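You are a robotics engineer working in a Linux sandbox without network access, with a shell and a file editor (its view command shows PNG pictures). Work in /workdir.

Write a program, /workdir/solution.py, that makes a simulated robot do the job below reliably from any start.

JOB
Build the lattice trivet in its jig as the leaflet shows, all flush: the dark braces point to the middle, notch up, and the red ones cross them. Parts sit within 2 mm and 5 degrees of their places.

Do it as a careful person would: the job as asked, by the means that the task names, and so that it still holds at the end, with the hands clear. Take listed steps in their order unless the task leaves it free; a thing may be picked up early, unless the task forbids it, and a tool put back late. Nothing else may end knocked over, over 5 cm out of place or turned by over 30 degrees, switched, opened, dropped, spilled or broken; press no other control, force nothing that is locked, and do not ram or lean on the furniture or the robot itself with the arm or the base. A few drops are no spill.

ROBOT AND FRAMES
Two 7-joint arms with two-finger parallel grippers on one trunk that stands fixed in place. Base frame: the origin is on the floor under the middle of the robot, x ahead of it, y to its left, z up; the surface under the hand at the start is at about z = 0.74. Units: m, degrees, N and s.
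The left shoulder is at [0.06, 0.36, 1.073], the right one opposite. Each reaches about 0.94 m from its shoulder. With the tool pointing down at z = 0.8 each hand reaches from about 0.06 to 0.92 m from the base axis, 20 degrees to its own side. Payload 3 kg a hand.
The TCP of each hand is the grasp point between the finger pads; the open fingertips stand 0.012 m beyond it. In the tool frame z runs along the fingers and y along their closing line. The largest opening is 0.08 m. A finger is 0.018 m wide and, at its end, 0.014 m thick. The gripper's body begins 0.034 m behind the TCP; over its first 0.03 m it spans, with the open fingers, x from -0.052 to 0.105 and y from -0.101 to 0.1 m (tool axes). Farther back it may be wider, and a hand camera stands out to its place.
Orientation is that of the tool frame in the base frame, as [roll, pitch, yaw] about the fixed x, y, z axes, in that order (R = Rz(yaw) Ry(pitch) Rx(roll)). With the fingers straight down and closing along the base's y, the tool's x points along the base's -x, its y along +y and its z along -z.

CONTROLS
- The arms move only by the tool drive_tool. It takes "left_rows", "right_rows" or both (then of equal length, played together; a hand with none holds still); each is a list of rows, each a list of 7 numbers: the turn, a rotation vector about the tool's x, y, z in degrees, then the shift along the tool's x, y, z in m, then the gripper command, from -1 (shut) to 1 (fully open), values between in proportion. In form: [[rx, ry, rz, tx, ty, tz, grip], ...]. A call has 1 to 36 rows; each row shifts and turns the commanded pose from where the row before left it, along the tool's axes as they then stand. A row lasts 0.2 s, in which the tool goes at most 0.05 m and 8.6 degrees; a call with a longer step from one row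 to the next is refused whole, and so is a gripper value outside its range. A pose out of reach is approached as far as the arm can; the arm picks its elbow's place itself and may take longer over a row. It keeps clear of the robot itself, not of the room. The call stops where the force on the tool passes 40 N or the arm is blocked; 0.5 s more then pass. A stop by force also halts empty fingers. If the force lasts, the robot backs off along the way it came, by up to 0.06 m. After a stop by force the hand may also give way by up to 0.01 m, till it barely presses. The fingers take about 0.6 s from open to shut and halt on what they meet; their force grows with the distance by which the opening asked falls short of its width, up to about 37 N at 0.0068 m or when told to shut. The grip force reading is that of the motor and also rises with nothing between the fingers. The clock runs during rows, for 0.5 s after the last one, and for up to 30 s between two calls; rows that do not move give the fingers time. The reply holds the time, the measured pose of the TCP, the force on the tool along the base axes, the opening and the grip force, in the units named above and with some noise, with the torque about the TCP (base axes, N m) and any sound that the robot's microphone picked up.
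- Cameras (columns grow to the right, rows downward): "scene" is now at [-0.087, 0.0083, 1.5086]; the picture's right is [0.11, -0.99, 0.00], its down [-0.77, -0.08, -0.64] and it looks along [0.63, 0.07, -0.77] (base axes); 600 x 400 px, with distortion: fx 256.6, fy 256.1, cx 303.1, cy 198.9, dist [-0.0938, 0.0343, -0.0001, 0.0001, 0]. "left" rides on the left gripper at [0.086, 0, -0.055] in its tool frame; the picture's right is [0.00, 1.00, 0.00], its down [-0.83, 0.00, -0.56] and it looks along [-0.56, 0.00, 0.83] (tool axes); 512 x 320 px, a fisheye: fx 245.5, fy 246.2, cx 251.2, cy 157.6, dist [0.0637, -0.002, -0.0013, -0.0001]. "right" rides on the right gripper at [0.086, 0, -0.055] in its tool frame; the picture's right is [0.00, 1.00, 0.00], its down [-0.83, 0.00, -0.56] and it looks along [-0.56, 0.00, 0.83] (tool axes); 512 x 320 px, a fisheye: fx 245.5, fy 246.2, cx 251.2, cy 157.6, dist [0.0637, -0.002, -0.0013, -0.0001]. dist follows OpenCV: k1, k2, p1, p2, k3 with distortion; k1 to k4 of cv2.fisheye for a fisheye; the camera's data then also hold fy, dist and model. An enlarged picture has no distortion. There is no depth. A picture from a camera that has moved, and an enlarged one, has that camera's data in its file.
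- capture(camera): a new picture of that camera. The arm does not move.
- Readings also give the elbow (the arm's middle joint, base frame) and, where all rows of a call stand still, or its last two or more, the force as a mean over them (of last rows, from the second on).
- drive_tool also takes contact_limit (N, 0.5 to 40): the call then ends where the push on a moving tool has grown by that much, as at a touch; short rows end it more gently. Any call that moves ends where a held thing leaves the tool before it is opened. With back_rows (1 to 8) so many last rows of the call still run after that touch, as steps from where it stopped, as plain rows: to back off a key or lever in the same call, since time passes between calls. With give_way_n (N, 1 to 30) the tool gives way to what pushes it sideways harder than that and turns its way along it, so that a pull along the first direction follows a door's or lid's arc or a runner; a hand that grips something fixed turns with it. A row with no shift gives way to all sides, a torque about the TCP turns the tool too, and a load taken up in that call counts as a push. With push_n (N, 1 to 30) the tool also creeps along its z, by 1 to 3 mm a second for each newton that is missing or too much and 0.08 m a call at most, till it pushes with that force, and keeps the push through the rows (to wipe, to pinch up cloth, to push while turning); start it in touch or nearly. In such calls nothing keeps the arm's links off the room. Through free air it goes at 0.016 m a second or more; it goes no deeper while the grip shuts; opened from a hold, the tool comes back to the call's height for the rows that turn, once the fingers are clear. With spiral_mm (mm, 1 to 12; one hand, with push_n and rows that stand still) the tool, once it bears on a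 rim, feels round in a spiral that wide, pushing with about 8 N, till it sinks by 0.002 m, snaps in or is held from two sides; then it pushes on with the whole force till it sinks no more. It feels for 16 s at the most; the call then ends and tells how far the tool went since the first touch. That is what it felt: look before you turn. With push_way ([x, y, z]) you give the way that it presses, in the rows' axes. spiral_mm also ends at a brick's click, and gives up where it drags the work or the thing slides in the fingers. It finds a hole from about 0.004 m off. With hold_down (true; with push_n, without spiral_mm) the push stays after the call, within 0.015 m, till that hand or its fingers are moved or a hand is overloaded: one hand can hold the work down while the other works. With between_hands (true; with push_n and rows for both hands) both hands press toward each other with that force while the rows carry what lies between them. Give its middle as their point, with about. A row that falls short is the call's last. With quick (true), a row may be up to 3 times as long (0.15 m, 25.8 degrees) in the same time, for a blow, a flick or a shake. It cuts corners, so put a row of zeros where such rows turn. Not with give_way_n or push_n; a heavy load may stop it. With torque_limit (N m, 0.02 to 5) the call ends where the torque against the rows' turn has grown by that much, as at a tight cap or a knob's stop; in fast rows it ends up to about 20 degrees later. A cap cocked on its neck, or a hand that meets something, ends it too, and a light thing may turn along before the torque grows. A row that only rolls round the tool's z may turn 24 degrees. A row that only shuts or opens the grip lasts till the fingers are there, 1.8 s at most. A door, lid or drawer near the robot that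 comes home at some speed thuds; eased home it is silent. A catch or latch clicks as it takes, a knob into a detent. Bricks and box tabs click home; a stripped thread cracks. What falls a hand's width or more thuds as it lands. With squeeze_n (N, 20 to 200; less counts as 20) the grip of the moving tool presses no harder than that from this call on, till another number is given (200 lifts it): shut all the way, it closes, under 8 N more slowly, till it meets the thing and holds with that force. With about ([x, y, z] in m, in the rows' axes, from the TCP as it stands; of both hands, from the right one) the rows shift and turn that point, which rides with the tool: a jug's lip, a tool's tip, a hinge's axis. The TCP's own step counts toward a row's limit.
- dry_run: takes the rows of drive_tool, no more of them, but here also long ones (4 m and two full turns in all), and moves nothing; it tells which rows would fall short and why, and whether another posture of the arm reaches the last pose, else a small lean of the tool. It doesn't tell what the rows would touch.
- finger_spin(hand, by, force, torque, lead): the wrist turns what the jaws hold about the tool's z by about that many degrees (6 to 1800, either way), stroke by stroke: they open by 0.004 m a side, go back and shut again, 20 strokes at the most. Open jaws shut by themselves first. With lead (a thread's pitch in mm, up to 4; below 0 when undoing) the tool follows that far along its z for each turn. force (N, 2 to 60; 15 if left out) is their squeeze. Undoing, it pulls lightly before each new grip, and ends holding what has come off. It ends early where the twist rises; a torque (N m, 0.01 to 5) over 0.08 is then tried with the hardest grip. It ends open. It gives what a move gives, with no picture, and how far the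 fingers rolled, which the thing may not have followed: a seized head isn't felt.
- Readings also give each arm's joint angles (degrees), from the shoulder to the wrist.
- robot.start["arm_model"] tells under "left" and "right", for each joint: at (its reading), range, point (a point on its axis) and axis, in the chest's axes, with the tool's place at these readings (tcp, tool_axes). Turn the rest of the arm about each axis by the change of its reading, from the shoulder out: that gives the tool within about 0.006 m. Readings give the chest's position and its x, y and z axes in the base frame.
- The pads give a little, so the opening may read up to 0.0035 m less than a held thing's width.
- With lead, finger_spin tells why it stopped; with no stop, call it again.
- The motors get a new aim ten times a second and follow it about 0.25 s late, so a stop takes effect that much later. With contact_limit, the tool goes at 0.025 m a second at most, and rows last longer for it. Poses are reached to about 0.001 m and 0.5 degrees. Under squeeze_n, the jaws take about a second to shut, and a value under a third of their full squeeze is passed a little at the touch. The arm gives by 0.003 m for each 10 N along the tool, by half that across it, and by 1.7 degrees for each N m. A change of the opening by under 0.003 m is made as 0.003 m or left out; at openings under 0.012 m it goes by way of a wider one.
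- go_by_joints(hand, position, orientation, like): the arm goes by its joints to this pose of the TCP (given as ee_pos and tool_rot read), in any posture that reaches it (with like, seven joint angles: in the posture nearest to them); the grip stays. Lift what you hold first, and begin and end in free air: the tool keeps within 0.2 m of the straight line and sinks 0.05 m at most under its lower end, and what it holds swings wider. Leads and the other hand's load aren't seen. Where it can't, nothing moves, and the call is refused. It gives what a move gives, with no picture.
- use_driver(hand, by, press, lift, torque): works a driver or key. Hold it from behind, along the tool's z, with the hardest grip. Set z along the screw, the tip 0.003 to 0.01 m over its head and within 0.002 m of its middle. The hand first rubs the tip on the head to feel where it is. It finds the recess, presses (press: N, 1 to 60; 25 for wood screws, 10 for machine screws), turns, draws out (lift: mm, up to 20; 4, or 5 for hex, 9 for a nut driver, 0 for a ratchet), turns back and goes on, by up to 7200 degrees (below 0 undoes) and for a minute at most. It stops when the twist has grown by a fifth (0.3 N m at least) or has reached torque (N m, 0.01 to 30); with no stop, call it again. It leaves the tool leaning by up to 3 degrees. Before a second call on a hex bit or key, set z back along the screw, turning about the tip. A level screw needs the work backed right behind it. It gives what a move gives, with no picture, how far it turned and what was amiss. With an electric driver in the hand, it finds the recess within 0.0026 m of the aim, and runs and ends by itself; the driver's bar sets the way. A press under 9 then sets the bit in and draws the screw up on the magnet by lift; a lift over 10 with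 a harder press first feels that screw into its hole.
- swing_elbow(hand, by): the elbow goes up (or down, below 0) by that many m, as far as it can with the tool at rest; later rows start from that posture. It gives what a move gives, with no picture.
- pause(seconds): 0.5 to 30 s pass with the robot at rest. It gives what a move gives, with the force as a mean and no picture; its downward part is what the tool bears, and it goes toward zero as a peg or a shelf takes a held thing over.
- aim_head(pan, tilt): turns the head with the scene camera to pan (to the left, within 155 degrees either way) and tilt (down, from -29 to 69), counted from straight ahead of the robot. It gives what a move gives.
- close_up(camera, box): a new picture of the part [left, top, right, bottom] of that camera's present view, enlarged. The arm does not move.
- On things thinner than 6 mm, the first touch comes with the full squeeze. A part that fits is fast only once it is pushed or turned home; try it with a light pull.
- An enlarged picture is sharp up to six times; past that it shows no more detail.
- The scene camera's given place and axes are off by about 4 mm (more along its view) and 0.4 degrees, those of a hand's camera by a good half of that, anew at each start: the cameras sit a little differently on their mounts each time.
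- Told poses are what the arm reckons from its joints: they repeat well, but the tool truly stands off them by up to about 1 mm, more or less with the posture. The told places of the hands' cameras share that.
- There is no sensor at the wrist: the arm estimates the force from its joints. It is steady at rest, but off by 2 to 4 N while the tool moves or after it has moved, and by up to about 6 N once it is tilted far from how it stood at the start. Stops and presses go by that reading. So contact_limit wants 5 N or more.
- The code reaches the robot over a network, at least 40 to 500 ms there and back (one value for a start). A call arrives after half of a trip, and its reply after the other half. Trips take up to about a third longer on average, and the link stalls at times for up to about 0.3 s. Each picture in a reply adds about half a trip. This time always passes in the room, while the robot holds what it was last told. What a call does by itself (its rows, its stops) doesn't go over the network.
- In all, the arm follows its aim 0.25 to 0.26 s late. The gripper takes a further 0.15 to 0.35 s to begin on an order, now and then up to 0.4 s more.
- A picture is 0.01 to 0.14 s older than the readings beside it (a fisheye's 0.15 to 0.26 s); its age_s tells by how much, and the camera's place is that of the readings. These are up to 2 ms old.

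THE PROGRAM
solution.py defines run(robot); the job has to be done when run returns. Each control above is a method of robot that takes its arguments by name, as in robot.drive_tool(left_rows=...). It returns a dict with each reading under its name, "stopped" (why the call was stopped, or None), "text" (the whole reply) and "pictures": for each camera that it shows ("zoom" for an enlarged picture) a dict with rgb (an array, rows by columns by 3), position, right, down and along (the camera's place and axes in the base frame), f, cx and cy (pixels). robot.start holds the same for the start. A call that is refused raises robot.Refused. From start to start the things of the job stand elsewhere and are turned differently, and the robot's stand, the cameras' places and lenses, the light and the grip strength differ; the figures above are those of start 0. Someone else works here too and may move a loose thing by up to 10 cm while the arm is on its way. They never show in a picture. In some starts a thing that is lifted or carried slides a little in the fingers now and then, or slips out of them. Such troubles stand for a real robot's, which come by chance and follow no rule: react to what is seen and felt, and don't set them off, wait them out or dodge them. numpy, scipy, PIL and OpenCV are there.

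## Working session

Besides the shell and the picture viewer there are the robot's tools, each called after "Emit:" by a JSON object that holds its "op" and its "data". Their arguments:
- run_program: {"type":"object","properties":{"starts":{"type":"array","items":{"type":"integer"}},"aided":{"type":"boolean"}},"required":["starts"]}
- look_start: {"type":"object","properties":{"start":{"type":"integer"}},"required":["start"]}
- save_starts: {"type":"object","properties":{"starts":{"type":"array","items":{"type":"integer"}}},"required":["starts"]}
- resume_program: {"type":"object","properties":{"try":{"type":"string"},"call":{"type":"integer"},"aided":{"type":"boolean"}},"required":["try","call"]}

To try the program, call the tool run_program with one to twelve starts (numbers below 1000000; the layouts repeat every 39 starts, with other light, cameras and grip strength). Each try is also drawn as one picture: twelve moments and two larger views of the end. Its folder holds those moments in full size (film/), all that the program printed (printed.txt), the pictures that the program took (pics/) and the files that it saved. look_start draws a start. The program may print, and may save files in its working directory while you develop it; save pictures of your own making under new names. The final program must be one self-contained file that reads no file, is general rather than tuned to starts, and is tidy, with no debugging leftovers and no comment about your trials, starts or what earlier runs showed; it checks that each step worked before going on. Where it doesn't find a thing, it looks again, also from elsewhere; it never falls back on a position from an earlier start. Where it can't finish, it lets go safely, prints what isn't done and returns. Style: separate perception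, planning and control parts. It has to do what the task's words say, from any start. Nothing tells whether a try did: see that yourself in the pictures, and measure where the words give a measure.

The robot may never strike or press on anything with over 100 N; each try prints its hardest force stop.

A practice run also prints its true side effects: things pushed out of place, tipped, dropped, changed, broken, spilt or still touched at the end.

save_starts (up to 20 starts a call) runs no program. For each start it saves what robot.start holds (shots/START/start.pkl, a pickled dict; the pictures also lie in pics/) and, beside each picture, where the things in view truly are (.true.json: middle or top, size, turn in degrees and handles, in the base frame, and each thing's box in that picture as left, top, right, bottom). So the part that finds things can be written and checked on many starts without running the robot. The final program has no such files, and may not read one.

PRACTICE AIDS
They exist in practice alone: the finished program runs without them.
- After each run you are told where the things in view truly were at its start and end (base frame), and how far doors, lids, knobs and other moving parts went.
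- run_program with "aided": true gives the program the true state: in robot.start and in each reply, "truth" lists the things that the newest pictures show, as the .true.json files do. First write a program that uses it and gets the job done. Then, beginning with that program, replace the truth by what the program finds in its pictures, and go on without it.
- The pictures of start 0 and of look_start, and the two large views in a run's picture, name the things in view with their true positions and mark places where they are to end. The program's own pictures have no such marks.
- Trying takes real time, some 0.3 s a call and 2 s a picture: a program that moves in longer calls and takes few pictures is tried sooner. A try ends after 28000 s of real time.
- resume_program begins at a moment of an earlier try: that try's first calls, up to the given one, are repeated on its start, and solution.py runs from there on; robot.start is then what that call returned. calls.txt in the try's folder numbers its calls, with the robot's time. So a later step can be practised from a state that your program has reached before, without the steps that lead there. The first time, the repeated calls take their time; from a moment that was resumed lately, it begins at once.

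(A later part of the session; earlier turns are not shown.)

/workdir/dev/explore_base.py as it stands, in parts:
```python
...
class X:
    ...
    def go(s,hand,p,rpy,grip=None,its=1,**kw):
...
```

View /tmp/a.png

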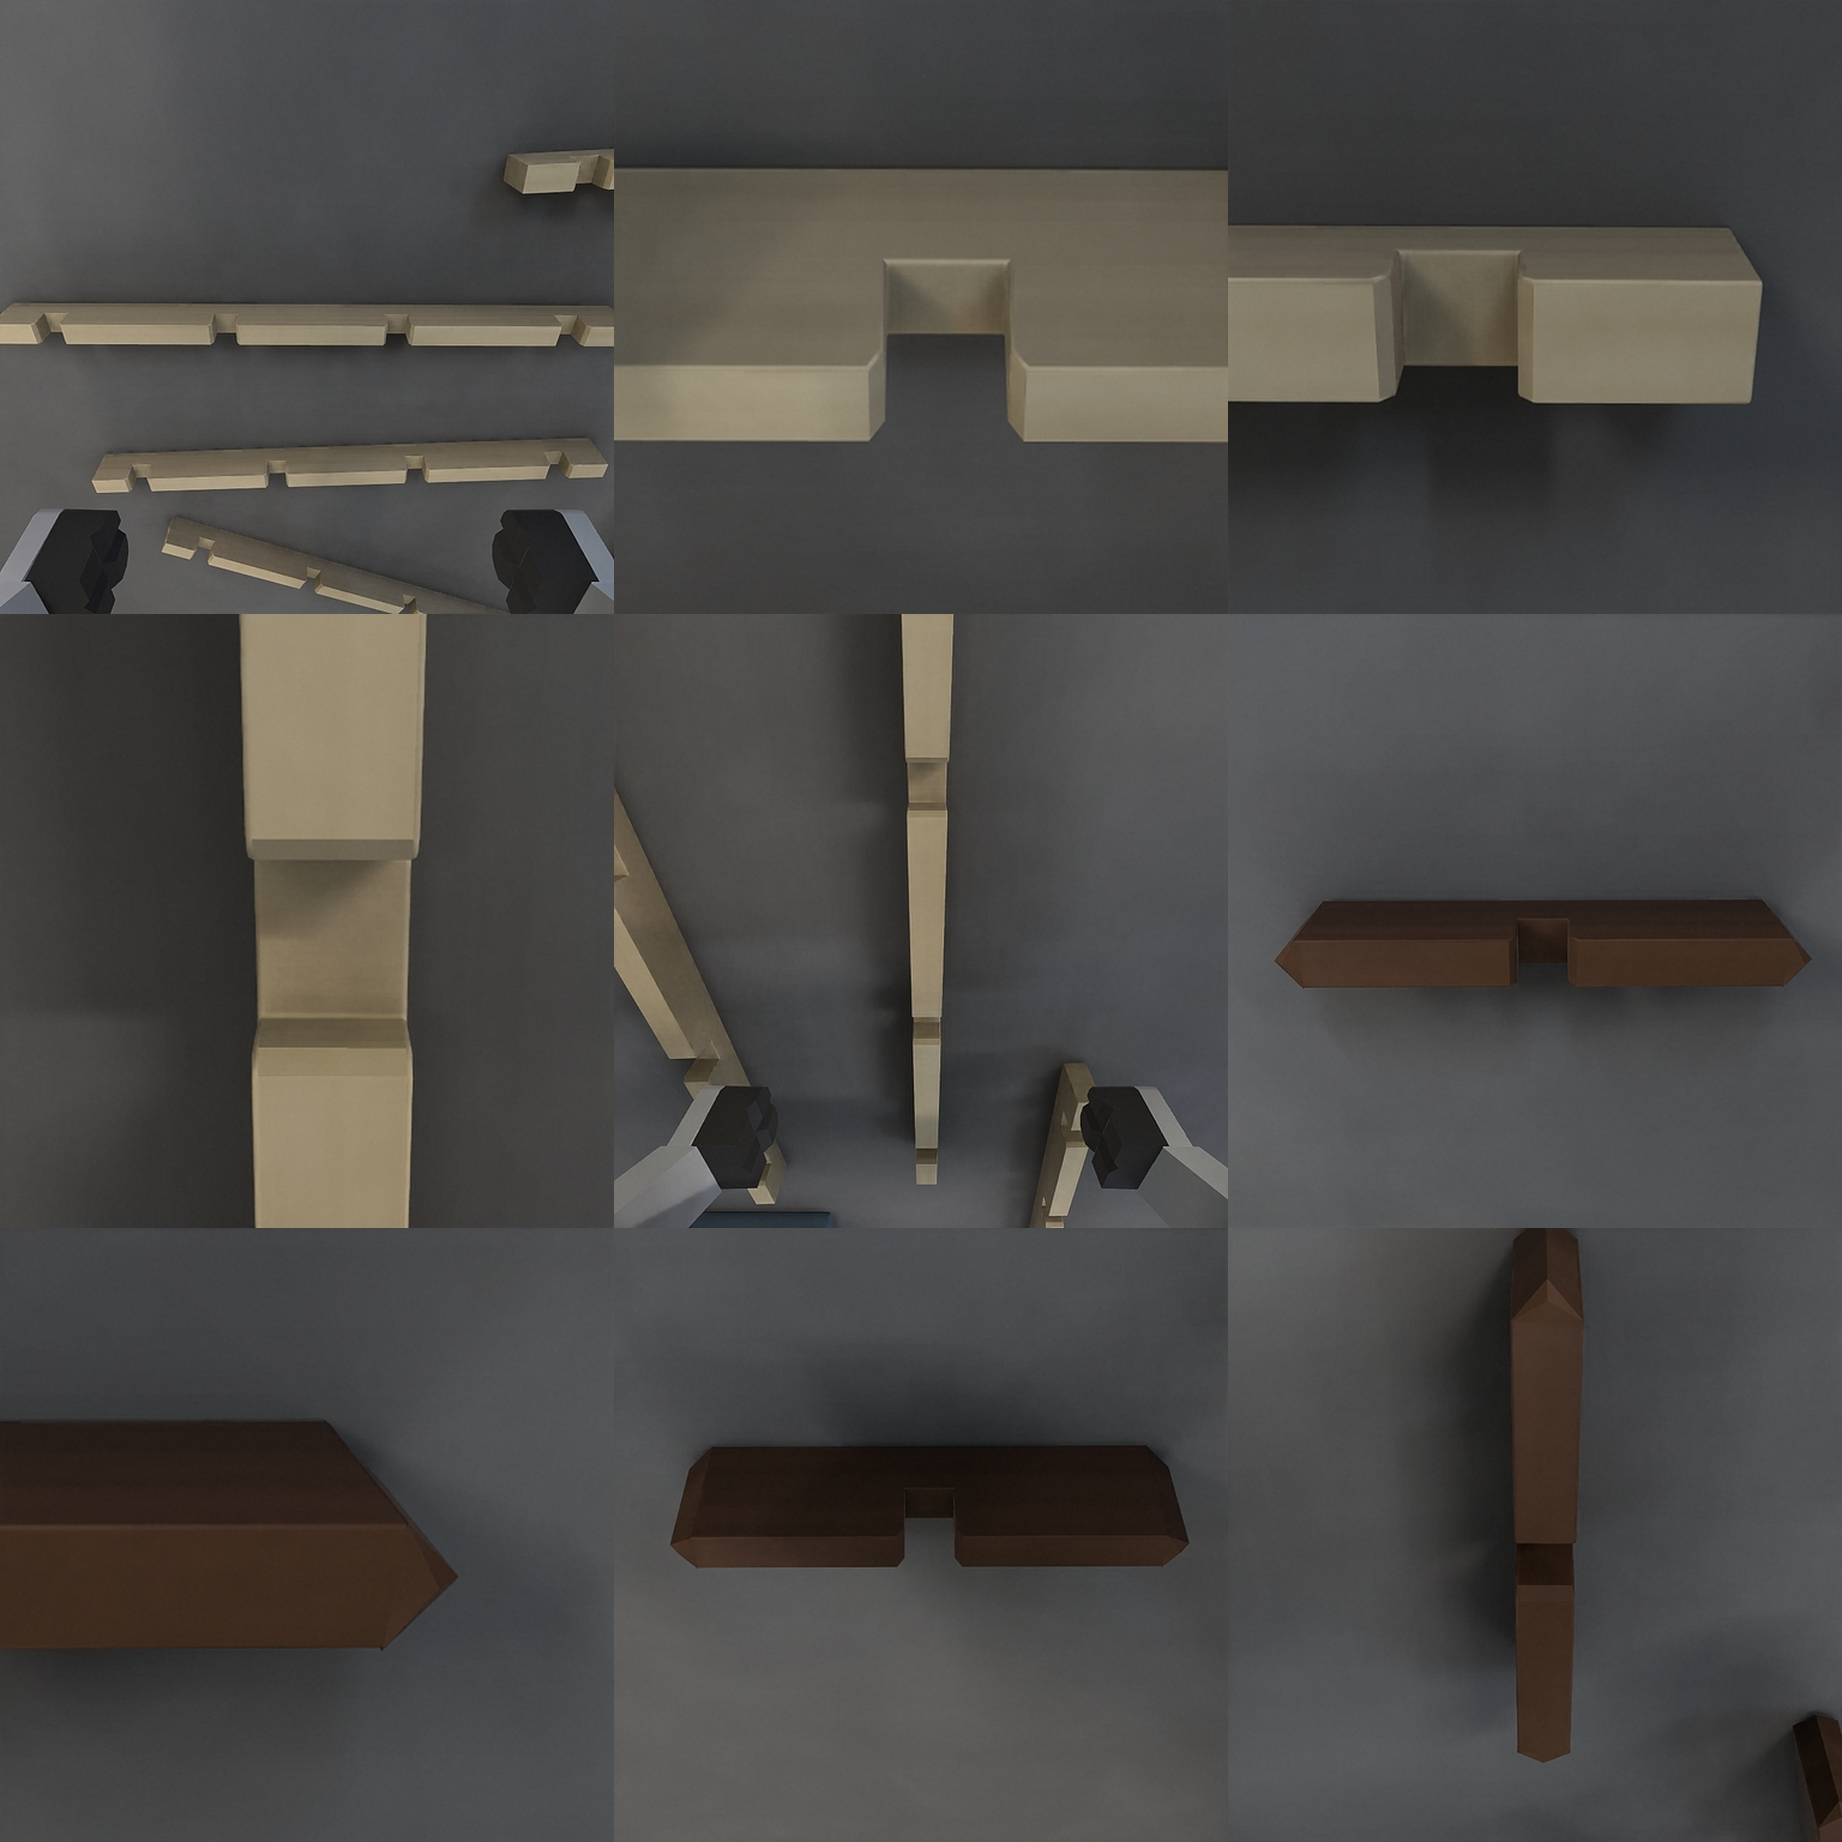

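View /tmp/b.png

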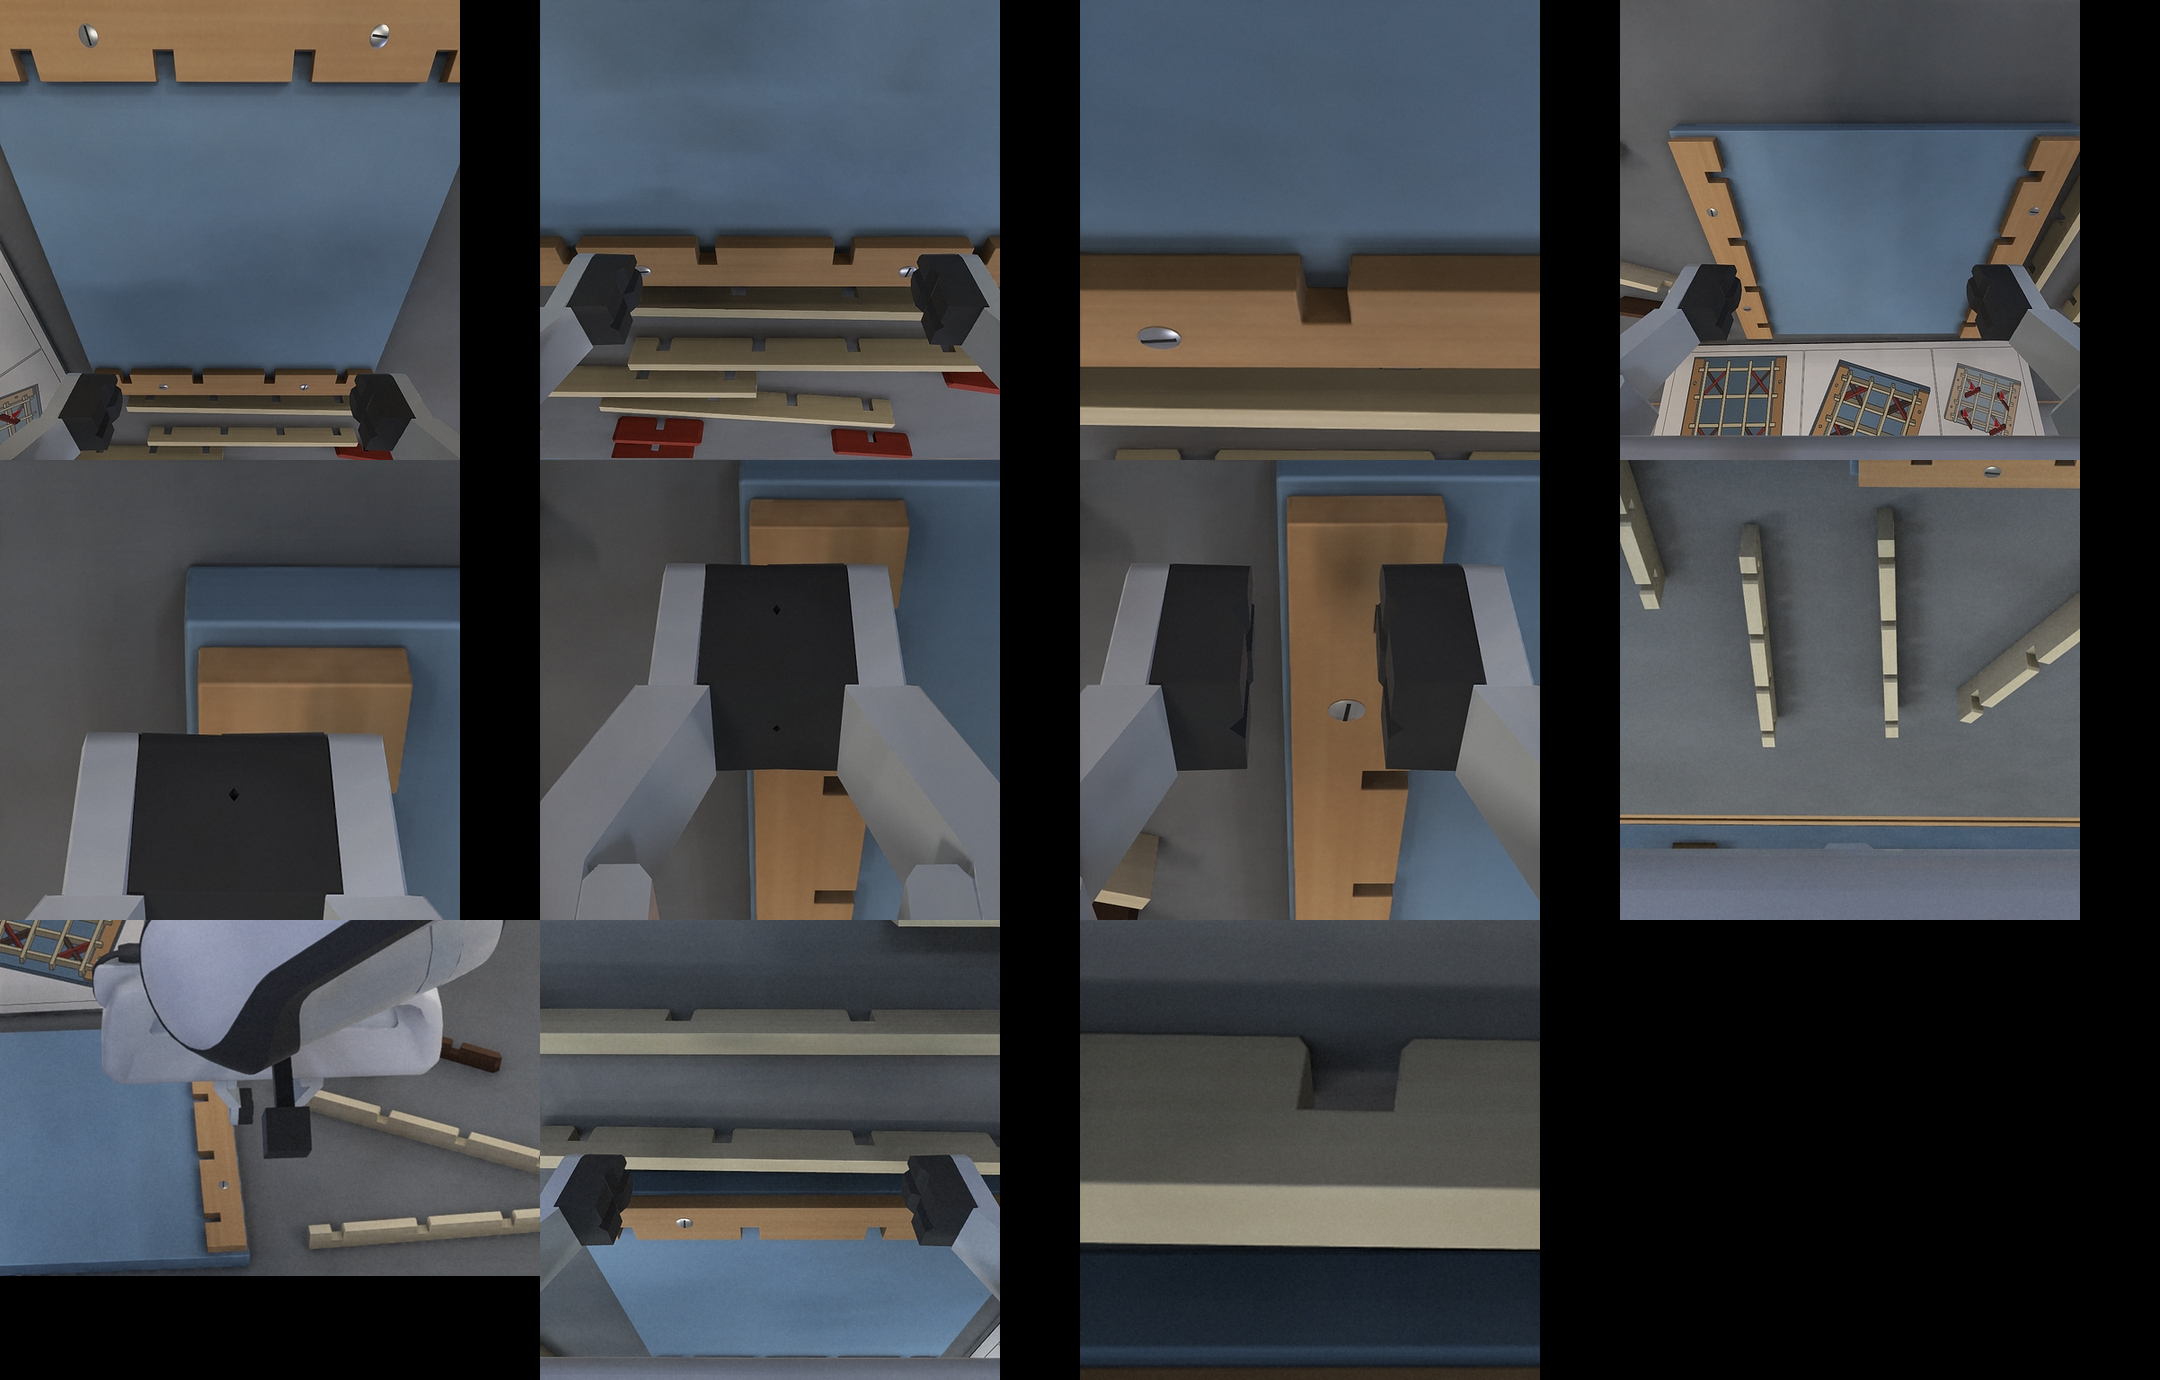

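```bash
cd /workdir; cat dev/explore_base.py > solution.py; cat >> solution.py <<'EOF'
def run(robot):
    x=X(robot)
    def st(tag,r):
        x.r=r
        print(f"{tag:22s}",np.round((np.array(r['right_ee_pos'])-P)*1000,1),r['right_tool_rot'],r['right_wrist_force'],r['right_joint angles'],r['clock'])
    P=np.array([0.64,0.02,0.80])
    x.go('right',P,[180,0,270])
    st('arr',x.r)
    for i in range(3): st('pause',robot.pause(seconds=0.5))
    for i in range(3): st('zero',robot.drive_tool(right_rows=[[0,0,0,0,0,0,1]]))
    for i in range(8): st('x+.2',robot.drive_tool(right_rows=[[0,0,0,0.0002,0,0,1]]))
    for i in range(8): st('x-.2',robot.drive_tool(right_rows=[[0,0,0,-0.0002,0,0,1]]))
    for i in range(6): st('y+.3',robot.drive_tool(right_rows=[[0,0,0,0,0.0003,0,1]]))
    for i in range(6): st('y-.3',robot.drive_tool(right_rows=[[0,0,0,0,-0.0003,0,1]]))
    for i in range(6): st('rz+.1',robot.drive_tool(right_rows=[[0,0,0.1,0,0,0,1]]))
    for i in range(6): st('rz-.1',robot.drive_tool(right_rows=[[0,0,-0.1,0,0,0,1]]))
    for i in range(6): st('ry+.1',robot.drive_tool(right_rows=[[0,0.1,0,0,0,0,1]]))
    for i in range(6): st('ry-.1',robot.drive_tool(right_rows=[[0,-0.1,0,0,0,0,1]]))
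    for i in range(6): st('z+2',robot.drive_tool(right_rows=[[0,0,0,0,0,0.002,1]]))
    for i in range(3): st('z-4',robot.drive_tool(right_rows=[[0,0,0,0,0,-0.004,1]]))
    st('z+12 slow',robot.drive_tool(right_rows=[[0,0,0,0,0,0.001,1]]*12))
    st('z-12',robot.drive_tool(right_rows=[[0,0,0,0,0,-0.012,1]]))
    st('z+12 contact',robot.drive_tool(right_rows=[[0,0,0,0,0,0.001,1]]*12,contact_limit=8))
    st('shut',robot.drive_tool(right_rows=[[0,0,0,0,0,0,-1]]))
    r=robot.drive_tool(right_rows=[[0,0,0,0,0,0.002,-1]]*20,contact_limit=8); st('touch',r); print(r['text'])
    for i in range(3): st('pause',robot.pause(seconds=0.5))
    for i in range(4): st('z+1',robot.drive_tool(right_rows=[[0,0,0,0,0,0.001,-1]]))
    for i in range(3): st('zero',robot.drive_tool(right_rows=[[0,0,0,0,0,0,-1]]))
    st('z-12',robot.drive_tool(right_rows=[[0,0,0,0,0,-0.012,-1]]))
    print(robot.dry_run(right_rows=[[0,0,0,0,0.5,0,-1]]))
EOF
```

```text
(no output)
```

Emit:
{"op": "run_program", "data": {"starts": [1], "aided": true}}

```text
start 1: the program ran to its end; ended at 87 s after 85 calls; force stops 0; side effects: none; picture: runs/005_start1/film.png
truly, at the start (base frame, m): lattice bar middle [0.443, -0.095, 0.748], turned 93.0 degrees; lattice bar middle [0.664, 0.193, 0.749], turned -1.0 degrees; dark brace middle [0.756, -0.185, 0.748], turned -106.0 degrees; red brace middle [0.585, 0.419, 0.748], turned -10.0 degrees; lattice bar middle [0.501, -0.27, 0.748], turned -90.0 degrees; lattice bar middle [0.654, 0.253, 0.749], turned 0.0 degrees; dark brace middle [0.761, -0.283, 0.748], turned 62.0 degrees; red brace middle [0.523, 0.287, 0.748], turned -16.0 degrees; lattice bar middle [0.672, -0.241, 0.748], turned -115.0 degrees; lattice bar middle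 [0.801, 0.293, 0.749], turned -1.0 degrees; dark brace middle [0.796, -0.167, 0.748], turned -93.0 degrees; red brace middle [0.79, 0.442, 0.748], turned -19.0 degrees; lattice bar middle [0.574, -0.254, 0.748], turned 93.0 degrees; lattice bar middle [0.692, 0.334, 0.749], turned -8.0 degrees; dark brace middle [0.935, -0.282, 0.748], turned 116.0 degrees; red brace middle [0.776, 0.389, 0.748], turned -7.0 degrees
truly, at the end (base frame, m): lattice bar middle [0.443, -0.095, 0.748], turned 93.0 degrees; lattice bar middle [0.664, 0.193, 0.749], turned -1.0 degrees; dark brace middle [0.756, -0.185, 0.748], turned -106.0 degrees; red brace middle [0.585, 0.419, 0.748], turned -10.0 degrees; lattice bar middle [0.501, -0.27, 0.748], turned -90.0 degrees; lattice bar middle [0.654, 0.253, 0.749], turned 0.0 degrees; dark brace middle [0.761, -0.283, 0.748], turned 62.0 degrees; red brace middle [0.523, 0.287, 0.748], turned -16.0 degrees; lattice bar middle [0.672, -0.241, 0.748], turned -115.0 degrees; lattice bar middle [0.801, 0.293, 0.749], turned -1.0 degrees; dark brace middle [0.796, -0.167, 0.748], turned -93.0 degrees; red brace middle [0.79, 0.442, 0.748], turned -19.0 degrees; lattice bar middle [0.574, -0.254, 0.748], turned 93.0 degrees; lattice bar middle [0.692, 0.334, 0.749], turned -8.0 degrees; dark brace middle [0.935, -0.282, 0.748], turned 116.0 degrees; red brace middle [0.776, 0.389, 0.748], turned -7.0 degrees
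-0.3 -28.8] [179.8, -0.1, -90.2] [-0.2, -1.3, -1.5] [20.5, 50.6, 14.8, 89.8, -17.2, 42.0, -46.8] 87.2
{'stopped': None, 'text': 'every row is in reach', 'every row is in reach': '', 'truth': [{'name': 'lattice bar', 'centre': [0.443, -0.095, 0.748], 'size': [0.226, 0.008, 0.017], 'yaw': 93.0, 'tilt': 0, 'foot_top_z': [0.74, 0.757]}, {'name': 'lattice bar', 'centre': [0.664, 0.193, 0.749], 'size': [0.226, 0.008, 0.017], 'yaw': -1.0, 'tilt': 180, 'foot_top_z': [0.74, 0.757]}, {'name': 'dark brace', 'centre': [0.756, -0.185, 0.748], 'size': [0.075, 0.007, 0.017], 'yaw': -106.0, 'tilt': 0, 'foot_top_z': [0.74, 0.757]}, {'name': 'red brace', 'centre': [0.585, 0.419, 0.748], 'size': [0.075, 0.007, 0.017], 'yaw': -10.0, 'tilt': 180, 'foot_top_z': [0.74, 0.757]}, {'name': 'lattice bar', 'centre': [0.501, -0.27, 0.748], 'size': [0.226, 0.008, 0.017], 'yaw': -90.0, 'tilt': 0, 'foot_top_z': [0.74, 0.757]}, {'name': 'lattice bar', 'centre': [0.654, 0.253, 0.749], 'size': [0.226, 0.008, 0.017], 'yaw': 0.0, 'tilt': 180, 'foot_top_z': [0.74, 0.757]}, {'name': 'dark brace', 'centre': [0.761, -0.283, 0.748], 'size': [0.075, 0.007, 0.017], 'yaw': 62.0, 'tilt': 0, 'foot_top_z': [0.74, 0.757]}, {'name': 'red brace', 'centre': [0.523, 0.287, 0.748], 'size': [0.075, 0.007, 0.017], 'yaw': -16.0, 'tilt': 180, 'foot_top_z': [0.74, 0.757]}, {'name': 'lattice bar', 'centre': [0.672, -0.241, 0.748], 'size': [0.226, 0.008, 0.017], 'yaw': -115.0, 'tilt': 0, 'foot_top_z': [0.74, 0.757]}, {'name': 'lattice bar', 'centre': [0.801, 0.293, 0.749], 'size': [0.226, 0.008, 0.017], 'yaw': -1.0, 'tilt': 180, 'foot_top_z': [0.74, 0.757]}, {'name': 'dark brace', 'centre': [0.796, -0.167, 0.748], 'size': [0.075, 0.007, 0.017], 'yaw': -93.0, 'tilt': 0, 'foot_top_z': [0.74, 0.757]}, {'name': 'red brace', 'centre':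 [0.79, 0.442, 0.748], 'size': [0.075, 0.007, 0.017], 'yaw': -19.0, 'tilt': 180, 'foot_top_z': [0.74, 0.757]}, {'name': 'lattice bar', 'centre': [0.574, -0.254, 0.748], 'size': [0.226, 0.008, 0.017], 'yaw': 93.0, 'tilt': 0, 'foot_top_z': [0.74, 0.757]}, {'name': 'lattice bar', 'centre': [0.692, 0.334, 0.749], 'size': [0.226, 0.008, 0.017], 'yaw': -8.0, 'tilt': 180, 'foot_top_z': [0.74, 0.757]}, {'name': 'dark brace', 'centre': [0.935, -0.282, 0.748], 'size': [0.075, 0.007, 0.017], 'yaw': 116.0, 'tilt': 0, 'foot_top_z': [0.74, 0.757]}, {'name': 'red brace', 'centre': [0.776, 0.389, 0.748], 'size': [0.075, 0.007, 0.017], 'yaw': -7.0, 'tilt': 180, 'foot_top_z': [0.74, 0.757]}], 'pictures': {}}
```

```bash
cd /workdir; cut -c1-900 runs/005_start1/printed.txt
```

```text
right [0.64 0.02 0.8 ] [0.6398, 0.0198, 0.8005] [179.9, -0.1, -90.2] [-0.1, -0.8, -1.1] 0.0801 None 3.8 head pan, tilt: [-2.7, 47.4]
arr                    [-0.2 -0.2  0.5] [179.9, -0.1, -90.2] [-0.1, -0.8, -1.1] [20.0, 47.3, 15.5, 90.9, -16.4, 44.2, -47.2] 3.8
pause                  [-0.1 -0.1  0.6] [179.9, -0.1, -90.2] [-0.1, -0.8, -1.2] [20.0, 47.3, 15.5, 90.9, -16.4, 44.2, -47.2] 5.0
pause                  [-0.2 -0.1  0.6] [179.9, -0.1, -90.2] [-0.1, -0.9, -1.2] [20.0, 47.3, 15.5, 90.9, -16.4, 44.2, -47.2] 6.2
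pause                  [-0.2 -0.1  0.6] [179.9, -0.1, -90.2] [-0.1, -0.8, -1.1] [20.0, 47.3, 15.5, 90.9, -16.4, 44.2, -47.2] 7.3
zero                   [-0.2 -0.1  0.6] [179.9, -0.1, -90.2] [-0.1, -0.8, -1.1] [20.0, 47.3, 15.5, 90.9, -16.4, 44.2, -47.2] 8.2
zero                   [-0.1 -0.1  0.6] [179.9, -0.1, -90.2] [-0.1, -0.9, -1.1] [20.0, 47.3, 15.5, 90.9, -16.4, 44.2, -47.2] 9.1
zero                   [-0.2 -0.1  0.6] [179.9, -0.1, -90.2] [-0.1, -0.9, -1.1] [20.0, 47.3, 15.5, 90.9, -16.4, 44.2, -47.2] 10.0
x+.2                   [-0.2 -0.1  0.6] [179.9, -0.1, -90.2] [-0.1, -0.8, -1.1] [20.0, 47.3, 15.5, 90.9, -16.4, 44.2, -47.2] 10.8
x+.2                   [-0.2 -0.1  0.6] [179.9, -0.1, -90.2] [-0.1, -0.8, -1.1] [20.0, 47.3, 15.5, 90.9, -16.4, 44.2, -47.2] 11.8
x+.2                   [-0.1 -0.1  0.6] [179.9, -0.1, -90.2] [-0.1, -0.8, -1.1] [20.0, 47.3, 15.5, 90.9, -16.4, 44.2, -47.2] 12.6
x+.2                   [-0.5 -1.3  0.4] [179.9, -0.1, -90.2] [0.0, 0.1, -1.3] [19.9, 47.2, 15.5, 91.1, -16.4, 44.1, -47.3] 13.5
x+.2                   [-0.5 -1.2  0.6] [179.9, -0.1, -90.2] [0.0, 0.2, -1.4] [19.9, 47.2, 15.5, 91.1, -16.4, 44.1, -47.2] 14.4
x+.2                   [-0.5 -1.2  0.6] [179.9, -0.1, -90.2] [0.0, 0.1, -1.4] [19.9, 47.2, 15.5, 91.1, -16.4, 44.1, -47.2] 15.2
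x+.2                   [-0.5 -1.2  0.6] [179.9, -0.1, -90.2] [0.0, 0.2, -1.3] [19.9, 47.2, 15.5, 91.1, -16.4, 44.1, -47.2] 16.1
x+.2                   [-0.5 -1.2  0.6] [179.9, -0.1, -90.2] [0.0, 0.2, -1.4] [19.9, 47.2, 15.5, 91.1, -16.4, 44.1, -47.2] 17.0
x-.2                   [-0.5 -1.2  0.6] [179.9, -0.1, -90.2] [0.0, 0.2, -1.4] [19.9, 47.2, 15.5, 91.1, -16.4, 44.1, -47.2] 17.9
x-.2                   [-0.5 -1.2  0.6] [179.9, -0.1, -90.2] [0.0, 0.2, -1.4] [19.9, 47.2, 15.5, 91.1, -16.4, 44.1, -47.2] 18.8
x-.2                   [-0.5 -1.2  0.6] [179.9, -0.1, -90.2] [0.0, 0.2, -1.4] [19.9, 47.2, 15.5, 91.1, -16.4, 44.1, -47.2] 19.7
x-.2                   [-0.5 -1.2  0.6] [179.9, -0.1, -90.2] [0.0, 0.2, -1.3] [19.9, 47.2, 15.5, 91.1, -16.4, 44.1, -47.2] 20.6
x-.2                   [-0.5 -1.2  0.6] [179.9, -0.1, -90.2] [0.0, 0.2, -1.4] [19.9, 47.2, 15.5, 91.1, -16.4, 44.1, -47.2] 21.5
x-.2                   [-0.4  0.2  0.5] [179.9, -0.1, -90.2] [0.2, -0.4, -1.2] [20.0, 47.3, 15.5, 90.9, -16.4, 44.2, -47.2] 22.4
x-.2                   [-0.4  0.1  0.3] [179.9, -0.1, -90.2] [0.2, -0.4, -1.2] [20.0, 47.3, 15.5, 90.9, -16.4, 44.2, -47.2] 23.2
x-.2                   [-0.4  0.1  0.4] [179.9, -0.1, -90.2] [0.2, -0.4, -1.2] [20.0, 47.3, 15.5, 90.9, -16.4, 44.2, -47.2] 24.1
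y+.3                   [-0.4  0.1  0.4] [179.9, -0.1, -90.2] [0.2, -0.4, -1.2] [20.0, 47.3, 15.5, 90.9, -16.4, 44.2, -47.2] 25.1
y+.3                   [-0.4  0.1  0.4] [179.9, -0.1, -90.2] [0.2, -0.5, -1.2] [20.0, 47.3, 15.5, 90.9, -16.4, 44.2, -47.2] 25.9
y+.3                   [-0.4  0.1  0.4] [179.9, -0.1, -90.2] [0.2, -0.4, -1.2] [20.0, 47.3, 15.5, 90.9, -16.4, 44.2, -47.2] 26.8
y+.3                   [-1.6  0.2  0.5] [179.9, -0.1, -90.2] [0.4, -0.3, -1.2] [20.0, 47.2, 15.5, 91.2, -16.4, 44.0, -47.1] 27.9
y+.3                   [-1.5  0.2  0.6] [179.9, -0.1, -90.2] [0.4, -0.3, -1.3] [20.0, 47.2, 15.5, 91.2, -16.4, 44.0, -47.1] 28.8
y+.3                   [-1.5  0.2  0.6] [179.9, -0.1, -90.2] [0.3, -0.3, -1.3] [20.0, 47.2, 15.5, 91.2, -16.4, 44.0, -47.1] 29.7
y-.3                   [-1.5  0.1  0.5] [179.9, -0.1, -90.2] [0.3, -0.3, -1.2] [20.0, 47.2, 15.5, 91.2, -16.4, 44.0, -47.1] 30.6
y-.3                   [-1.5  0.2  0.5] [179.9, -0.1, -90.2] [0.4, -0.3, -1.3] [20.0, 47.2, 15.5, 91.2, -16.4, 44.0, -47.1] 31.5
y-.3                   [-1.5  0.2  0.6] [179.9, -0.1, -90.2] [0.3, -0.3, -1.3] [20.0, 47.2, 15.5, 91.2, -16.4, 44.0, -47.1] 32.4
y-.3                   [-0.4  0.   0.6] [179.9, -0.1, -90.2] [-0.4, -0.2, -1.8] [20.0, 47.3, 15.5, 90.9, -16.4, 44.2, -47.2] 33.2
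y-.3                   [-0.5  0.   0.5] [179.9, -0.1, -90.2] [-0.4, -0.3, -1.8] [20.0, 47.3, 15.5, 90.9, -16.4, 44.2, -47.2] 34.1
y-.3                   [-0.5  0.   0.6] [179.9, -0.1, -90.2] [-0.4, -0.3, -1.7] [20.0, 47.3, 15.5, 90.9, -16.4, 44.2, -47.2] 35.0
rz+.1                  [-0.5  0.   0.6] [179.9, -0.1, -90.2] [-0.4, -0.3, -1.7] [20.0, 47.3, 15.5, 90.9, -16.4, 44.2, -47.2] 35.9
rz+.1                  [-0.5  0.   0.5] [179.9, -0.1, -90.2] [-0.4, -0.3, -1.7] [20.0, 47.3, 15.5, 90.9, -16.4, 44.2, -47.2] 36.7
rz+.1                  [-0.5  0.   0.5] [179.9, -0.1, -90.2] [-0.4, -0.3, -1.7] [20.0, 47.3, 15.5, 90.9, -16.4, 44.2, -47.2] 37.6
rz+.1                  [-0.5  0.1  0.6] [179.9, -0.1, -90.2] [-0.4, -0.3, -1.7] [20.0, 47.3, 15.5, 90.9, -16.4, 44.2, -47.2] 38.5
rz+.1                  [-0.5  0.   0.6] [179.9, -0.1, -90.2] [-0.4, -0.3, -1.7] [20.0, 47.3, 15.5, 90.9, -16.4, 44.2, -47.2] 39.4
rz+.1                  [-0.5  0.   0.5] [179.9, -0.1, -90.7] [-0.1, -0.5, -1.4] [20.1, 47.3, 15.4, 91.0, -16.3, 44.1, -46.7] 40.2
rz-.1                  [-0.5  0.   0.6] [179.9, -0.1, -90.7] [0.0, -0.5, -1.4] [20.1, 47.3, 15.4, 91.0, -16.3, 44.1, -46.7] 41.1
rz-.1                  [-0.5  0.   0.5] [179.9, -0.1, -90.7] [-0.1, -0.5, -1.4] [20.1, 47.3, 15.4, 91.0, -16.3, 44.1, -46.7] 42.0
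rz-.1                  [-0.5  0.   0.6] [179.9, -0.1, -90.2] [-0.2, -0.5, -0.7] [20.0, 47.3, 15.5, 90.9, -16.4, 44.2, -47.2] 42.9
rz-.1                  [-0.5  0.   0.5] [179.9, -0.1, -90.2] [-0.2, -0.5, -0.7] [20.0, 47.3, 15.5, 90.9, -16.4, 44.2, -47.2] 43.7
rz-.1                  [-0.5  0.   0.6] [179.9, -0.1, -90.2] [-0.2, -0.5, -0.7] [20.0, 47.3, 15.5, 90.9, -16.4, 44.2, -47.2] 44.6
rz-.1                  [-0.5  0.   0.5] [179.9, -0.1, -90.2] [-0.2, -0.5, -0.7] [20.0, 47.3, 15.5, 90.9, -16.4, 44.2, -47.2] 45.5
ry+.1                  [-0.5  0.   0.5] [179.9, -0.1, -90.2] [-0.2, -0.5, -0.7] [20.0, 47.3, 15.5, 90.9, -16.4, 44.2, -47.2] 46.4
ry+.1                  [-0.5  0.   0.5] [179.9, -0.1, -90.2] [-0.2, -0.5, -0.7] [20.0, 47.3, 15.5, 90.9, -16.4, 44.2, -47.2] 47.3
ry+.1                  [-0.5  0.   0.5] [179.9, -0.1, -90.2] [-0.2, -0.4, -0.7] [20.0, 47.3, 15.5, 90.9, -16.4, 44.2, -47.2] 48.1
ry+.1                  [-0.5  0.   0.5] [179.9, -0.1, -90.2] [-0.2, -0.5, -0.7] [20.0, 47.3, 15.5, 90.9, -16.4, 44.2, -47.2] 49.0
ry+.1                  [-0.4  0.1  0.7] [179.9, -0.6, -90.2] [-0.6, -0.2, -1.2] [20.3, 47.4, 15.3, 90.6, -16.6, 44.7, -46.9] 49.9
ry+.1                  [-0.3  0.   0.7] [179.9, -0.6, -90.2] [-0.7, -0.3, -1.1] [20.3, 47.4, 15.3, 90.6, -16.6, 44.7, -47.0] 50.8
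ry-.1                  [-0.3  0.1  0.7] [179.9, -0.6, -90.2] [-0.7, -0.3, -1.1] [20.3, 47.4, 15.3, 90.6, -16.6, 44.7, -46.9] 51.7
ry-.1                  [-0.3  0.1  0.7] [179.9, -0.6, -90.2] [-0.7, -0.2, -1.2] [20.3, 47.4, 15.3, 90.6, -16.6, 44.7, -47.0] 52.6
ry-.1                  [-0.3  0.1  0.7] [179.9, -0.6, -90.2] [-0.7, -0.3, -1.2] [20.3, 47.4, 15.3, 90.6, -16.6, 44.7, -46.9] 53.5
ry-.1                  [-0.5  0.1  0.5] [179.9, -0.1, -90.2] [-0.2, -0.3, -1.5] [20.0, 47.3, 15.5, 90.9, -16.4, 44.2, -47.2] 54.3
ry-.1                  [-0.2  0.   0.8] [179.9, -0.1, -90.2] [-0.2, -0.4, -1.5] [20.0, 47.3, 15.5, 90.9, -16.4, 44.2, -47.2] 55.2
ry-.1                  [-0.3  0.   0.7] [179.9, -0.1, -90.2] [-0.2, -0.4, -1.5] [20.0, 47.3, 15.5, 90.9, -16.4, 44.2, -47.2] 56.1
z+2                    [-0.2  0.  -1.5] [179.9, -0.1, -90.2] [-0.6, -0.6, -0.7] [20.0, 47.5, 15.5, 90.8, -16.5, 44.0, -47.2] 57.0
z+2                    [-0.2  0.  -3.2] [179.9, -0.1, -90.2] [0.0, -1.2, 0.3] [20.1, 47.8, 15.4, 90.8, -16.5, 43.9, -47.2] 57.9
z+2                    [-0.3  0.1 -5.5] [179.9, -0.1, -90.2] [-1.0, -0.9, 0.9] [20.1, 48.0, 15.4, 90.7, -16.6, 43.7, -47.1] 58.8
z+2                    [-0.2  0.1 -7.4] [179.9, -0.1, -90.2] [-0.1, -1.5, 0.2] [20.1, 48.2, 15.3, 90.6, -16.6, 43.6, -47.1] 59.8
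z+2                    [-0.3  0.1 -9.5] [179.9, -0.1, -90.2] [0.5, 0.0, 0.9] [20.2, 48.4, 15.3, 90.5, -16.7, 43.4, -47.1] 60.7
z+2                    [ -0.3  -0.1 -11.2] [179.9, -0.1, -90.2] [-0.4, -0.1, 1.3] [20.2, 48.7, 15.2, 90.4, -16.7, 43.3, -47.0] 61.5
z-4                    [-0.2 -0.1 -7.2] [179.9, -0.1, -90.2] [0.1, -0.9, -1.1] [20.1, 48.2, 15.3, 90.7, -16.6, 43.6, -47.1] 62.5
z-4                    [-0.6  0.2 -3.5] [179.9, -0.1, -90.2] [-0.9, -2.3, -1.8] [20.0, 47.7, 15.5, 90.8, -16.5, 43.9, -47.1] 63.3
z-4                    [-0.5  0.   0.1] [179.9, -0.1, -90.2] [0.1, -2.0, -3.2] [20.0, 47.4, 15.5, 90.9, -16.4, 44.1, -47.2] 64.2
z+12 slow              [ -0.2   0.3 -11.4] [179.9, -0.1, -90.2] [0.0, -1.4, 0.6] [20.2, 48.7, 15.2, 90.4, -16.7, 43.3, -47.0] 67.3
z-12                   [-0.6  0.6  0.6] [179.9, -0.1, -90.2] [0.0, -1.1, -2.1] [20.0, 47.3, 15.6, 90.9, -16.5, 44.2, -47.2] 68.2
z+12 contact           [  0.1   0.3 -11.8] [179.9, -0.1, -90.2] [0.6, -0.5, 1.0] [20.2, 48.8, 15.2, 90.4, -16.7, 43.3, -47.0] 71.3
shut                   [  0.1   0.3 -11.7] [179.9, -0.1, -90.2] [0.6, -0.5, 1.0] [20.2, 48.7, 15.2, 90.4, -16.8, 43.3, -47.0] 72.8
touch                  [ -0.1  -0.2 -35.5] [179.9, -0.1, -90.2] [-0.4, -1.1, -0.2] [20.6, 51.5, 14.6, 89.3, -17.3, 41.6, -46.8] 76.5
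clock: 76.5
left_ee_pos: [0.5096, 0.3227, 1.0029]
left_tool_rot: [180.0, 0.1, 179.9]
left_wrist_force: [0.1, 0.6, 1.2]
left_wrist_torque: [-0.15, 0.11, 0.24]
left_grip_width: 0.0801
left_gripper_force: 0.1
left_joint angles: [0.4, -11.4, 4.3, 142.3, 1.1, 49.0, 3.8]
left_elbow: [0.0783, 0.3538, 1.399]
right_ee_pos: [0.6399, 0.0198, 0.7645]
right_tool_rot: [179.9, -0.1, -90.2]
right_wrist_force: [-0.4, -1.1, -0.2]
right_wrist_torque: [0.19, -0.19, 0.06]
right_grip_width: 0.0
right_gripper_force: 17.1
right_joint angles: [20.6, 51.5, 14.6, 89.3, -17.3, 41.6, -46.8]
right_elbow: [0.331, -0.236, 1.2069]
right joints allow a turn about the tool's z of: [200.0, -180.0]
chest position: [0.0001, 0.0001, 1.073]
chest axes: [[1.0, 0.0, 0.0], [0.0, 1.0, 0.0], [0.0, 0.0, 1.0]]
head pan, tilt: [-2.7, 47.4]
stopped in row 15 (right hand): the force on the tool changed by as much as was asked; the commanded pose now lies on the row's line, as far along as the tool got
pause                  [  0.   -0.2 -35.5] [179.9, -0.1, -90.2] [-0.5, -1.2, 0.0] [20.6, 51.5, 14.6, 89.3, -17.3, 41.6, -46.8] 77.7
pause                  [  0.   -0.2 -35.5] [179.9, -0.1, -90.2] [-0.5, -1.1, 0.0] [20.7, 51.5, 14.6, 89.3, -17.3, 41.6, -46.8] 79.0
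pause                  [  0.   -0.2 -35.5] [179.9, -0.1, -90.2] [-0.4, -1.1, 0.0] [20.6, 51.5, 14.6, 89.3, -17.3, 41.6, -46.8] 80.1
z+1                    [  0.   -0.2 -35.5] [179.9, 0.0, -90.2] [-1.1, -1.5, 1.9] [20.6, 51.5, 14.6, 89.3, -17.3, 41.5, -46.8] 81.0
z+1                    [  0.   -0.2 -35.5] [179.9, 0.0, -90.2] [-1.9, -2.4, 4.5] [20.6, 51.5, 14.6, 89.3, -17.3, 41.5, -46.8] 81.9
z+1                    [  0.   -0.2 -35.5] [180.0, 0.0, -90.2] [-2.8, -2.9, 6.5] [20.6, 51.5, 14.6, 89.3, -17.3, 41.5, -46.8] 82.7
z+1                    [  0.   -0.2 -35.5] [180.0, 0.0, -90.2] [-3.7, -3.6, 8.4] [20.6, 51.5, 14.6, 89.3, -17.3, 41.5, -46.8] 83.6
zero                   [  0.   -0.2 -35.5] [180.0, 0.0, -90.2] [-3.7, -3.5, 8.4] [20.6, 51.5, 14.6, 89.3, -17.3, 41.5, -46.8] 84.5
zero                   [  0.   -0.2 -35.5] [180.0, 0.0, -90.2] [-3.7, -3.5, 8.4] [20.6, 51.5, 14.6, 89.3, -17.3, 41.5, -46.8] 85.4
zero                   [  0.   -0.2 -35.5] [180.0, 0.0, -90.2] [-3.7, -3.5, 8.5] [20.6, 51.5, 14.6, 89.3, -17.3, 41.5, -46.8] 86.3
z-12                   [ -0.3  -0.3 -28.8] [179.8, -0.1, -90.2] [-0.2, -1.3, -1.5] [20.5, 50.6, 14.8, 89.8, -17.2, 42.0, -46.8] 87.2
{'stopped': None, 'text': 'every row is in reach', 'every row is in reach': '', 'truth': [{'name': 'lattice bar', 'centre': [0.443, -0.095, 0.748], 'size': [0.226, 0.008, 0.017], 'yaw': 93.0, 'tilt': 0, 'foot_top_z': [0.74, 0.757]}, {'name': 'lattice bar', 'centre': [0.664, 0.193, 0.749], 'size': [0.226, 0.008, 0.017], 'yaw': -1.0, 'tilt': 180, 'foot_top_z': [0.74, 0.757]}, {'name': 'dark brace', 'centre': [0.756, -0.185, 0.748], 'size': [0.075, 0.007, 0.017], 'yaw': -106.0, 'tilt': 0, 'foot_top_z': [0.74, 0.757]}, {'name': 'red brace', 'centre': [0.585, 0.419, 0.748], 'size': [0.075, 0.007, 0.017], 'yaw': -10.0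, 'tilt': 180, 'foot_top_z': [0.74, 0.757]}, {'name': 'lattice bar', 'centre': [0.501, -0.27, 0.748], 'size': [0.226, 0.008, 0.017], 'yaw': -90.0, 'tilt': 0, 'foot_top_z': [0.74, 0.757]}, {'name': 'lattice bar', 'centre': [0.654, 0.253, 0.749], 'size': [0.226, 0.008, 0.017], 'yaw'
```

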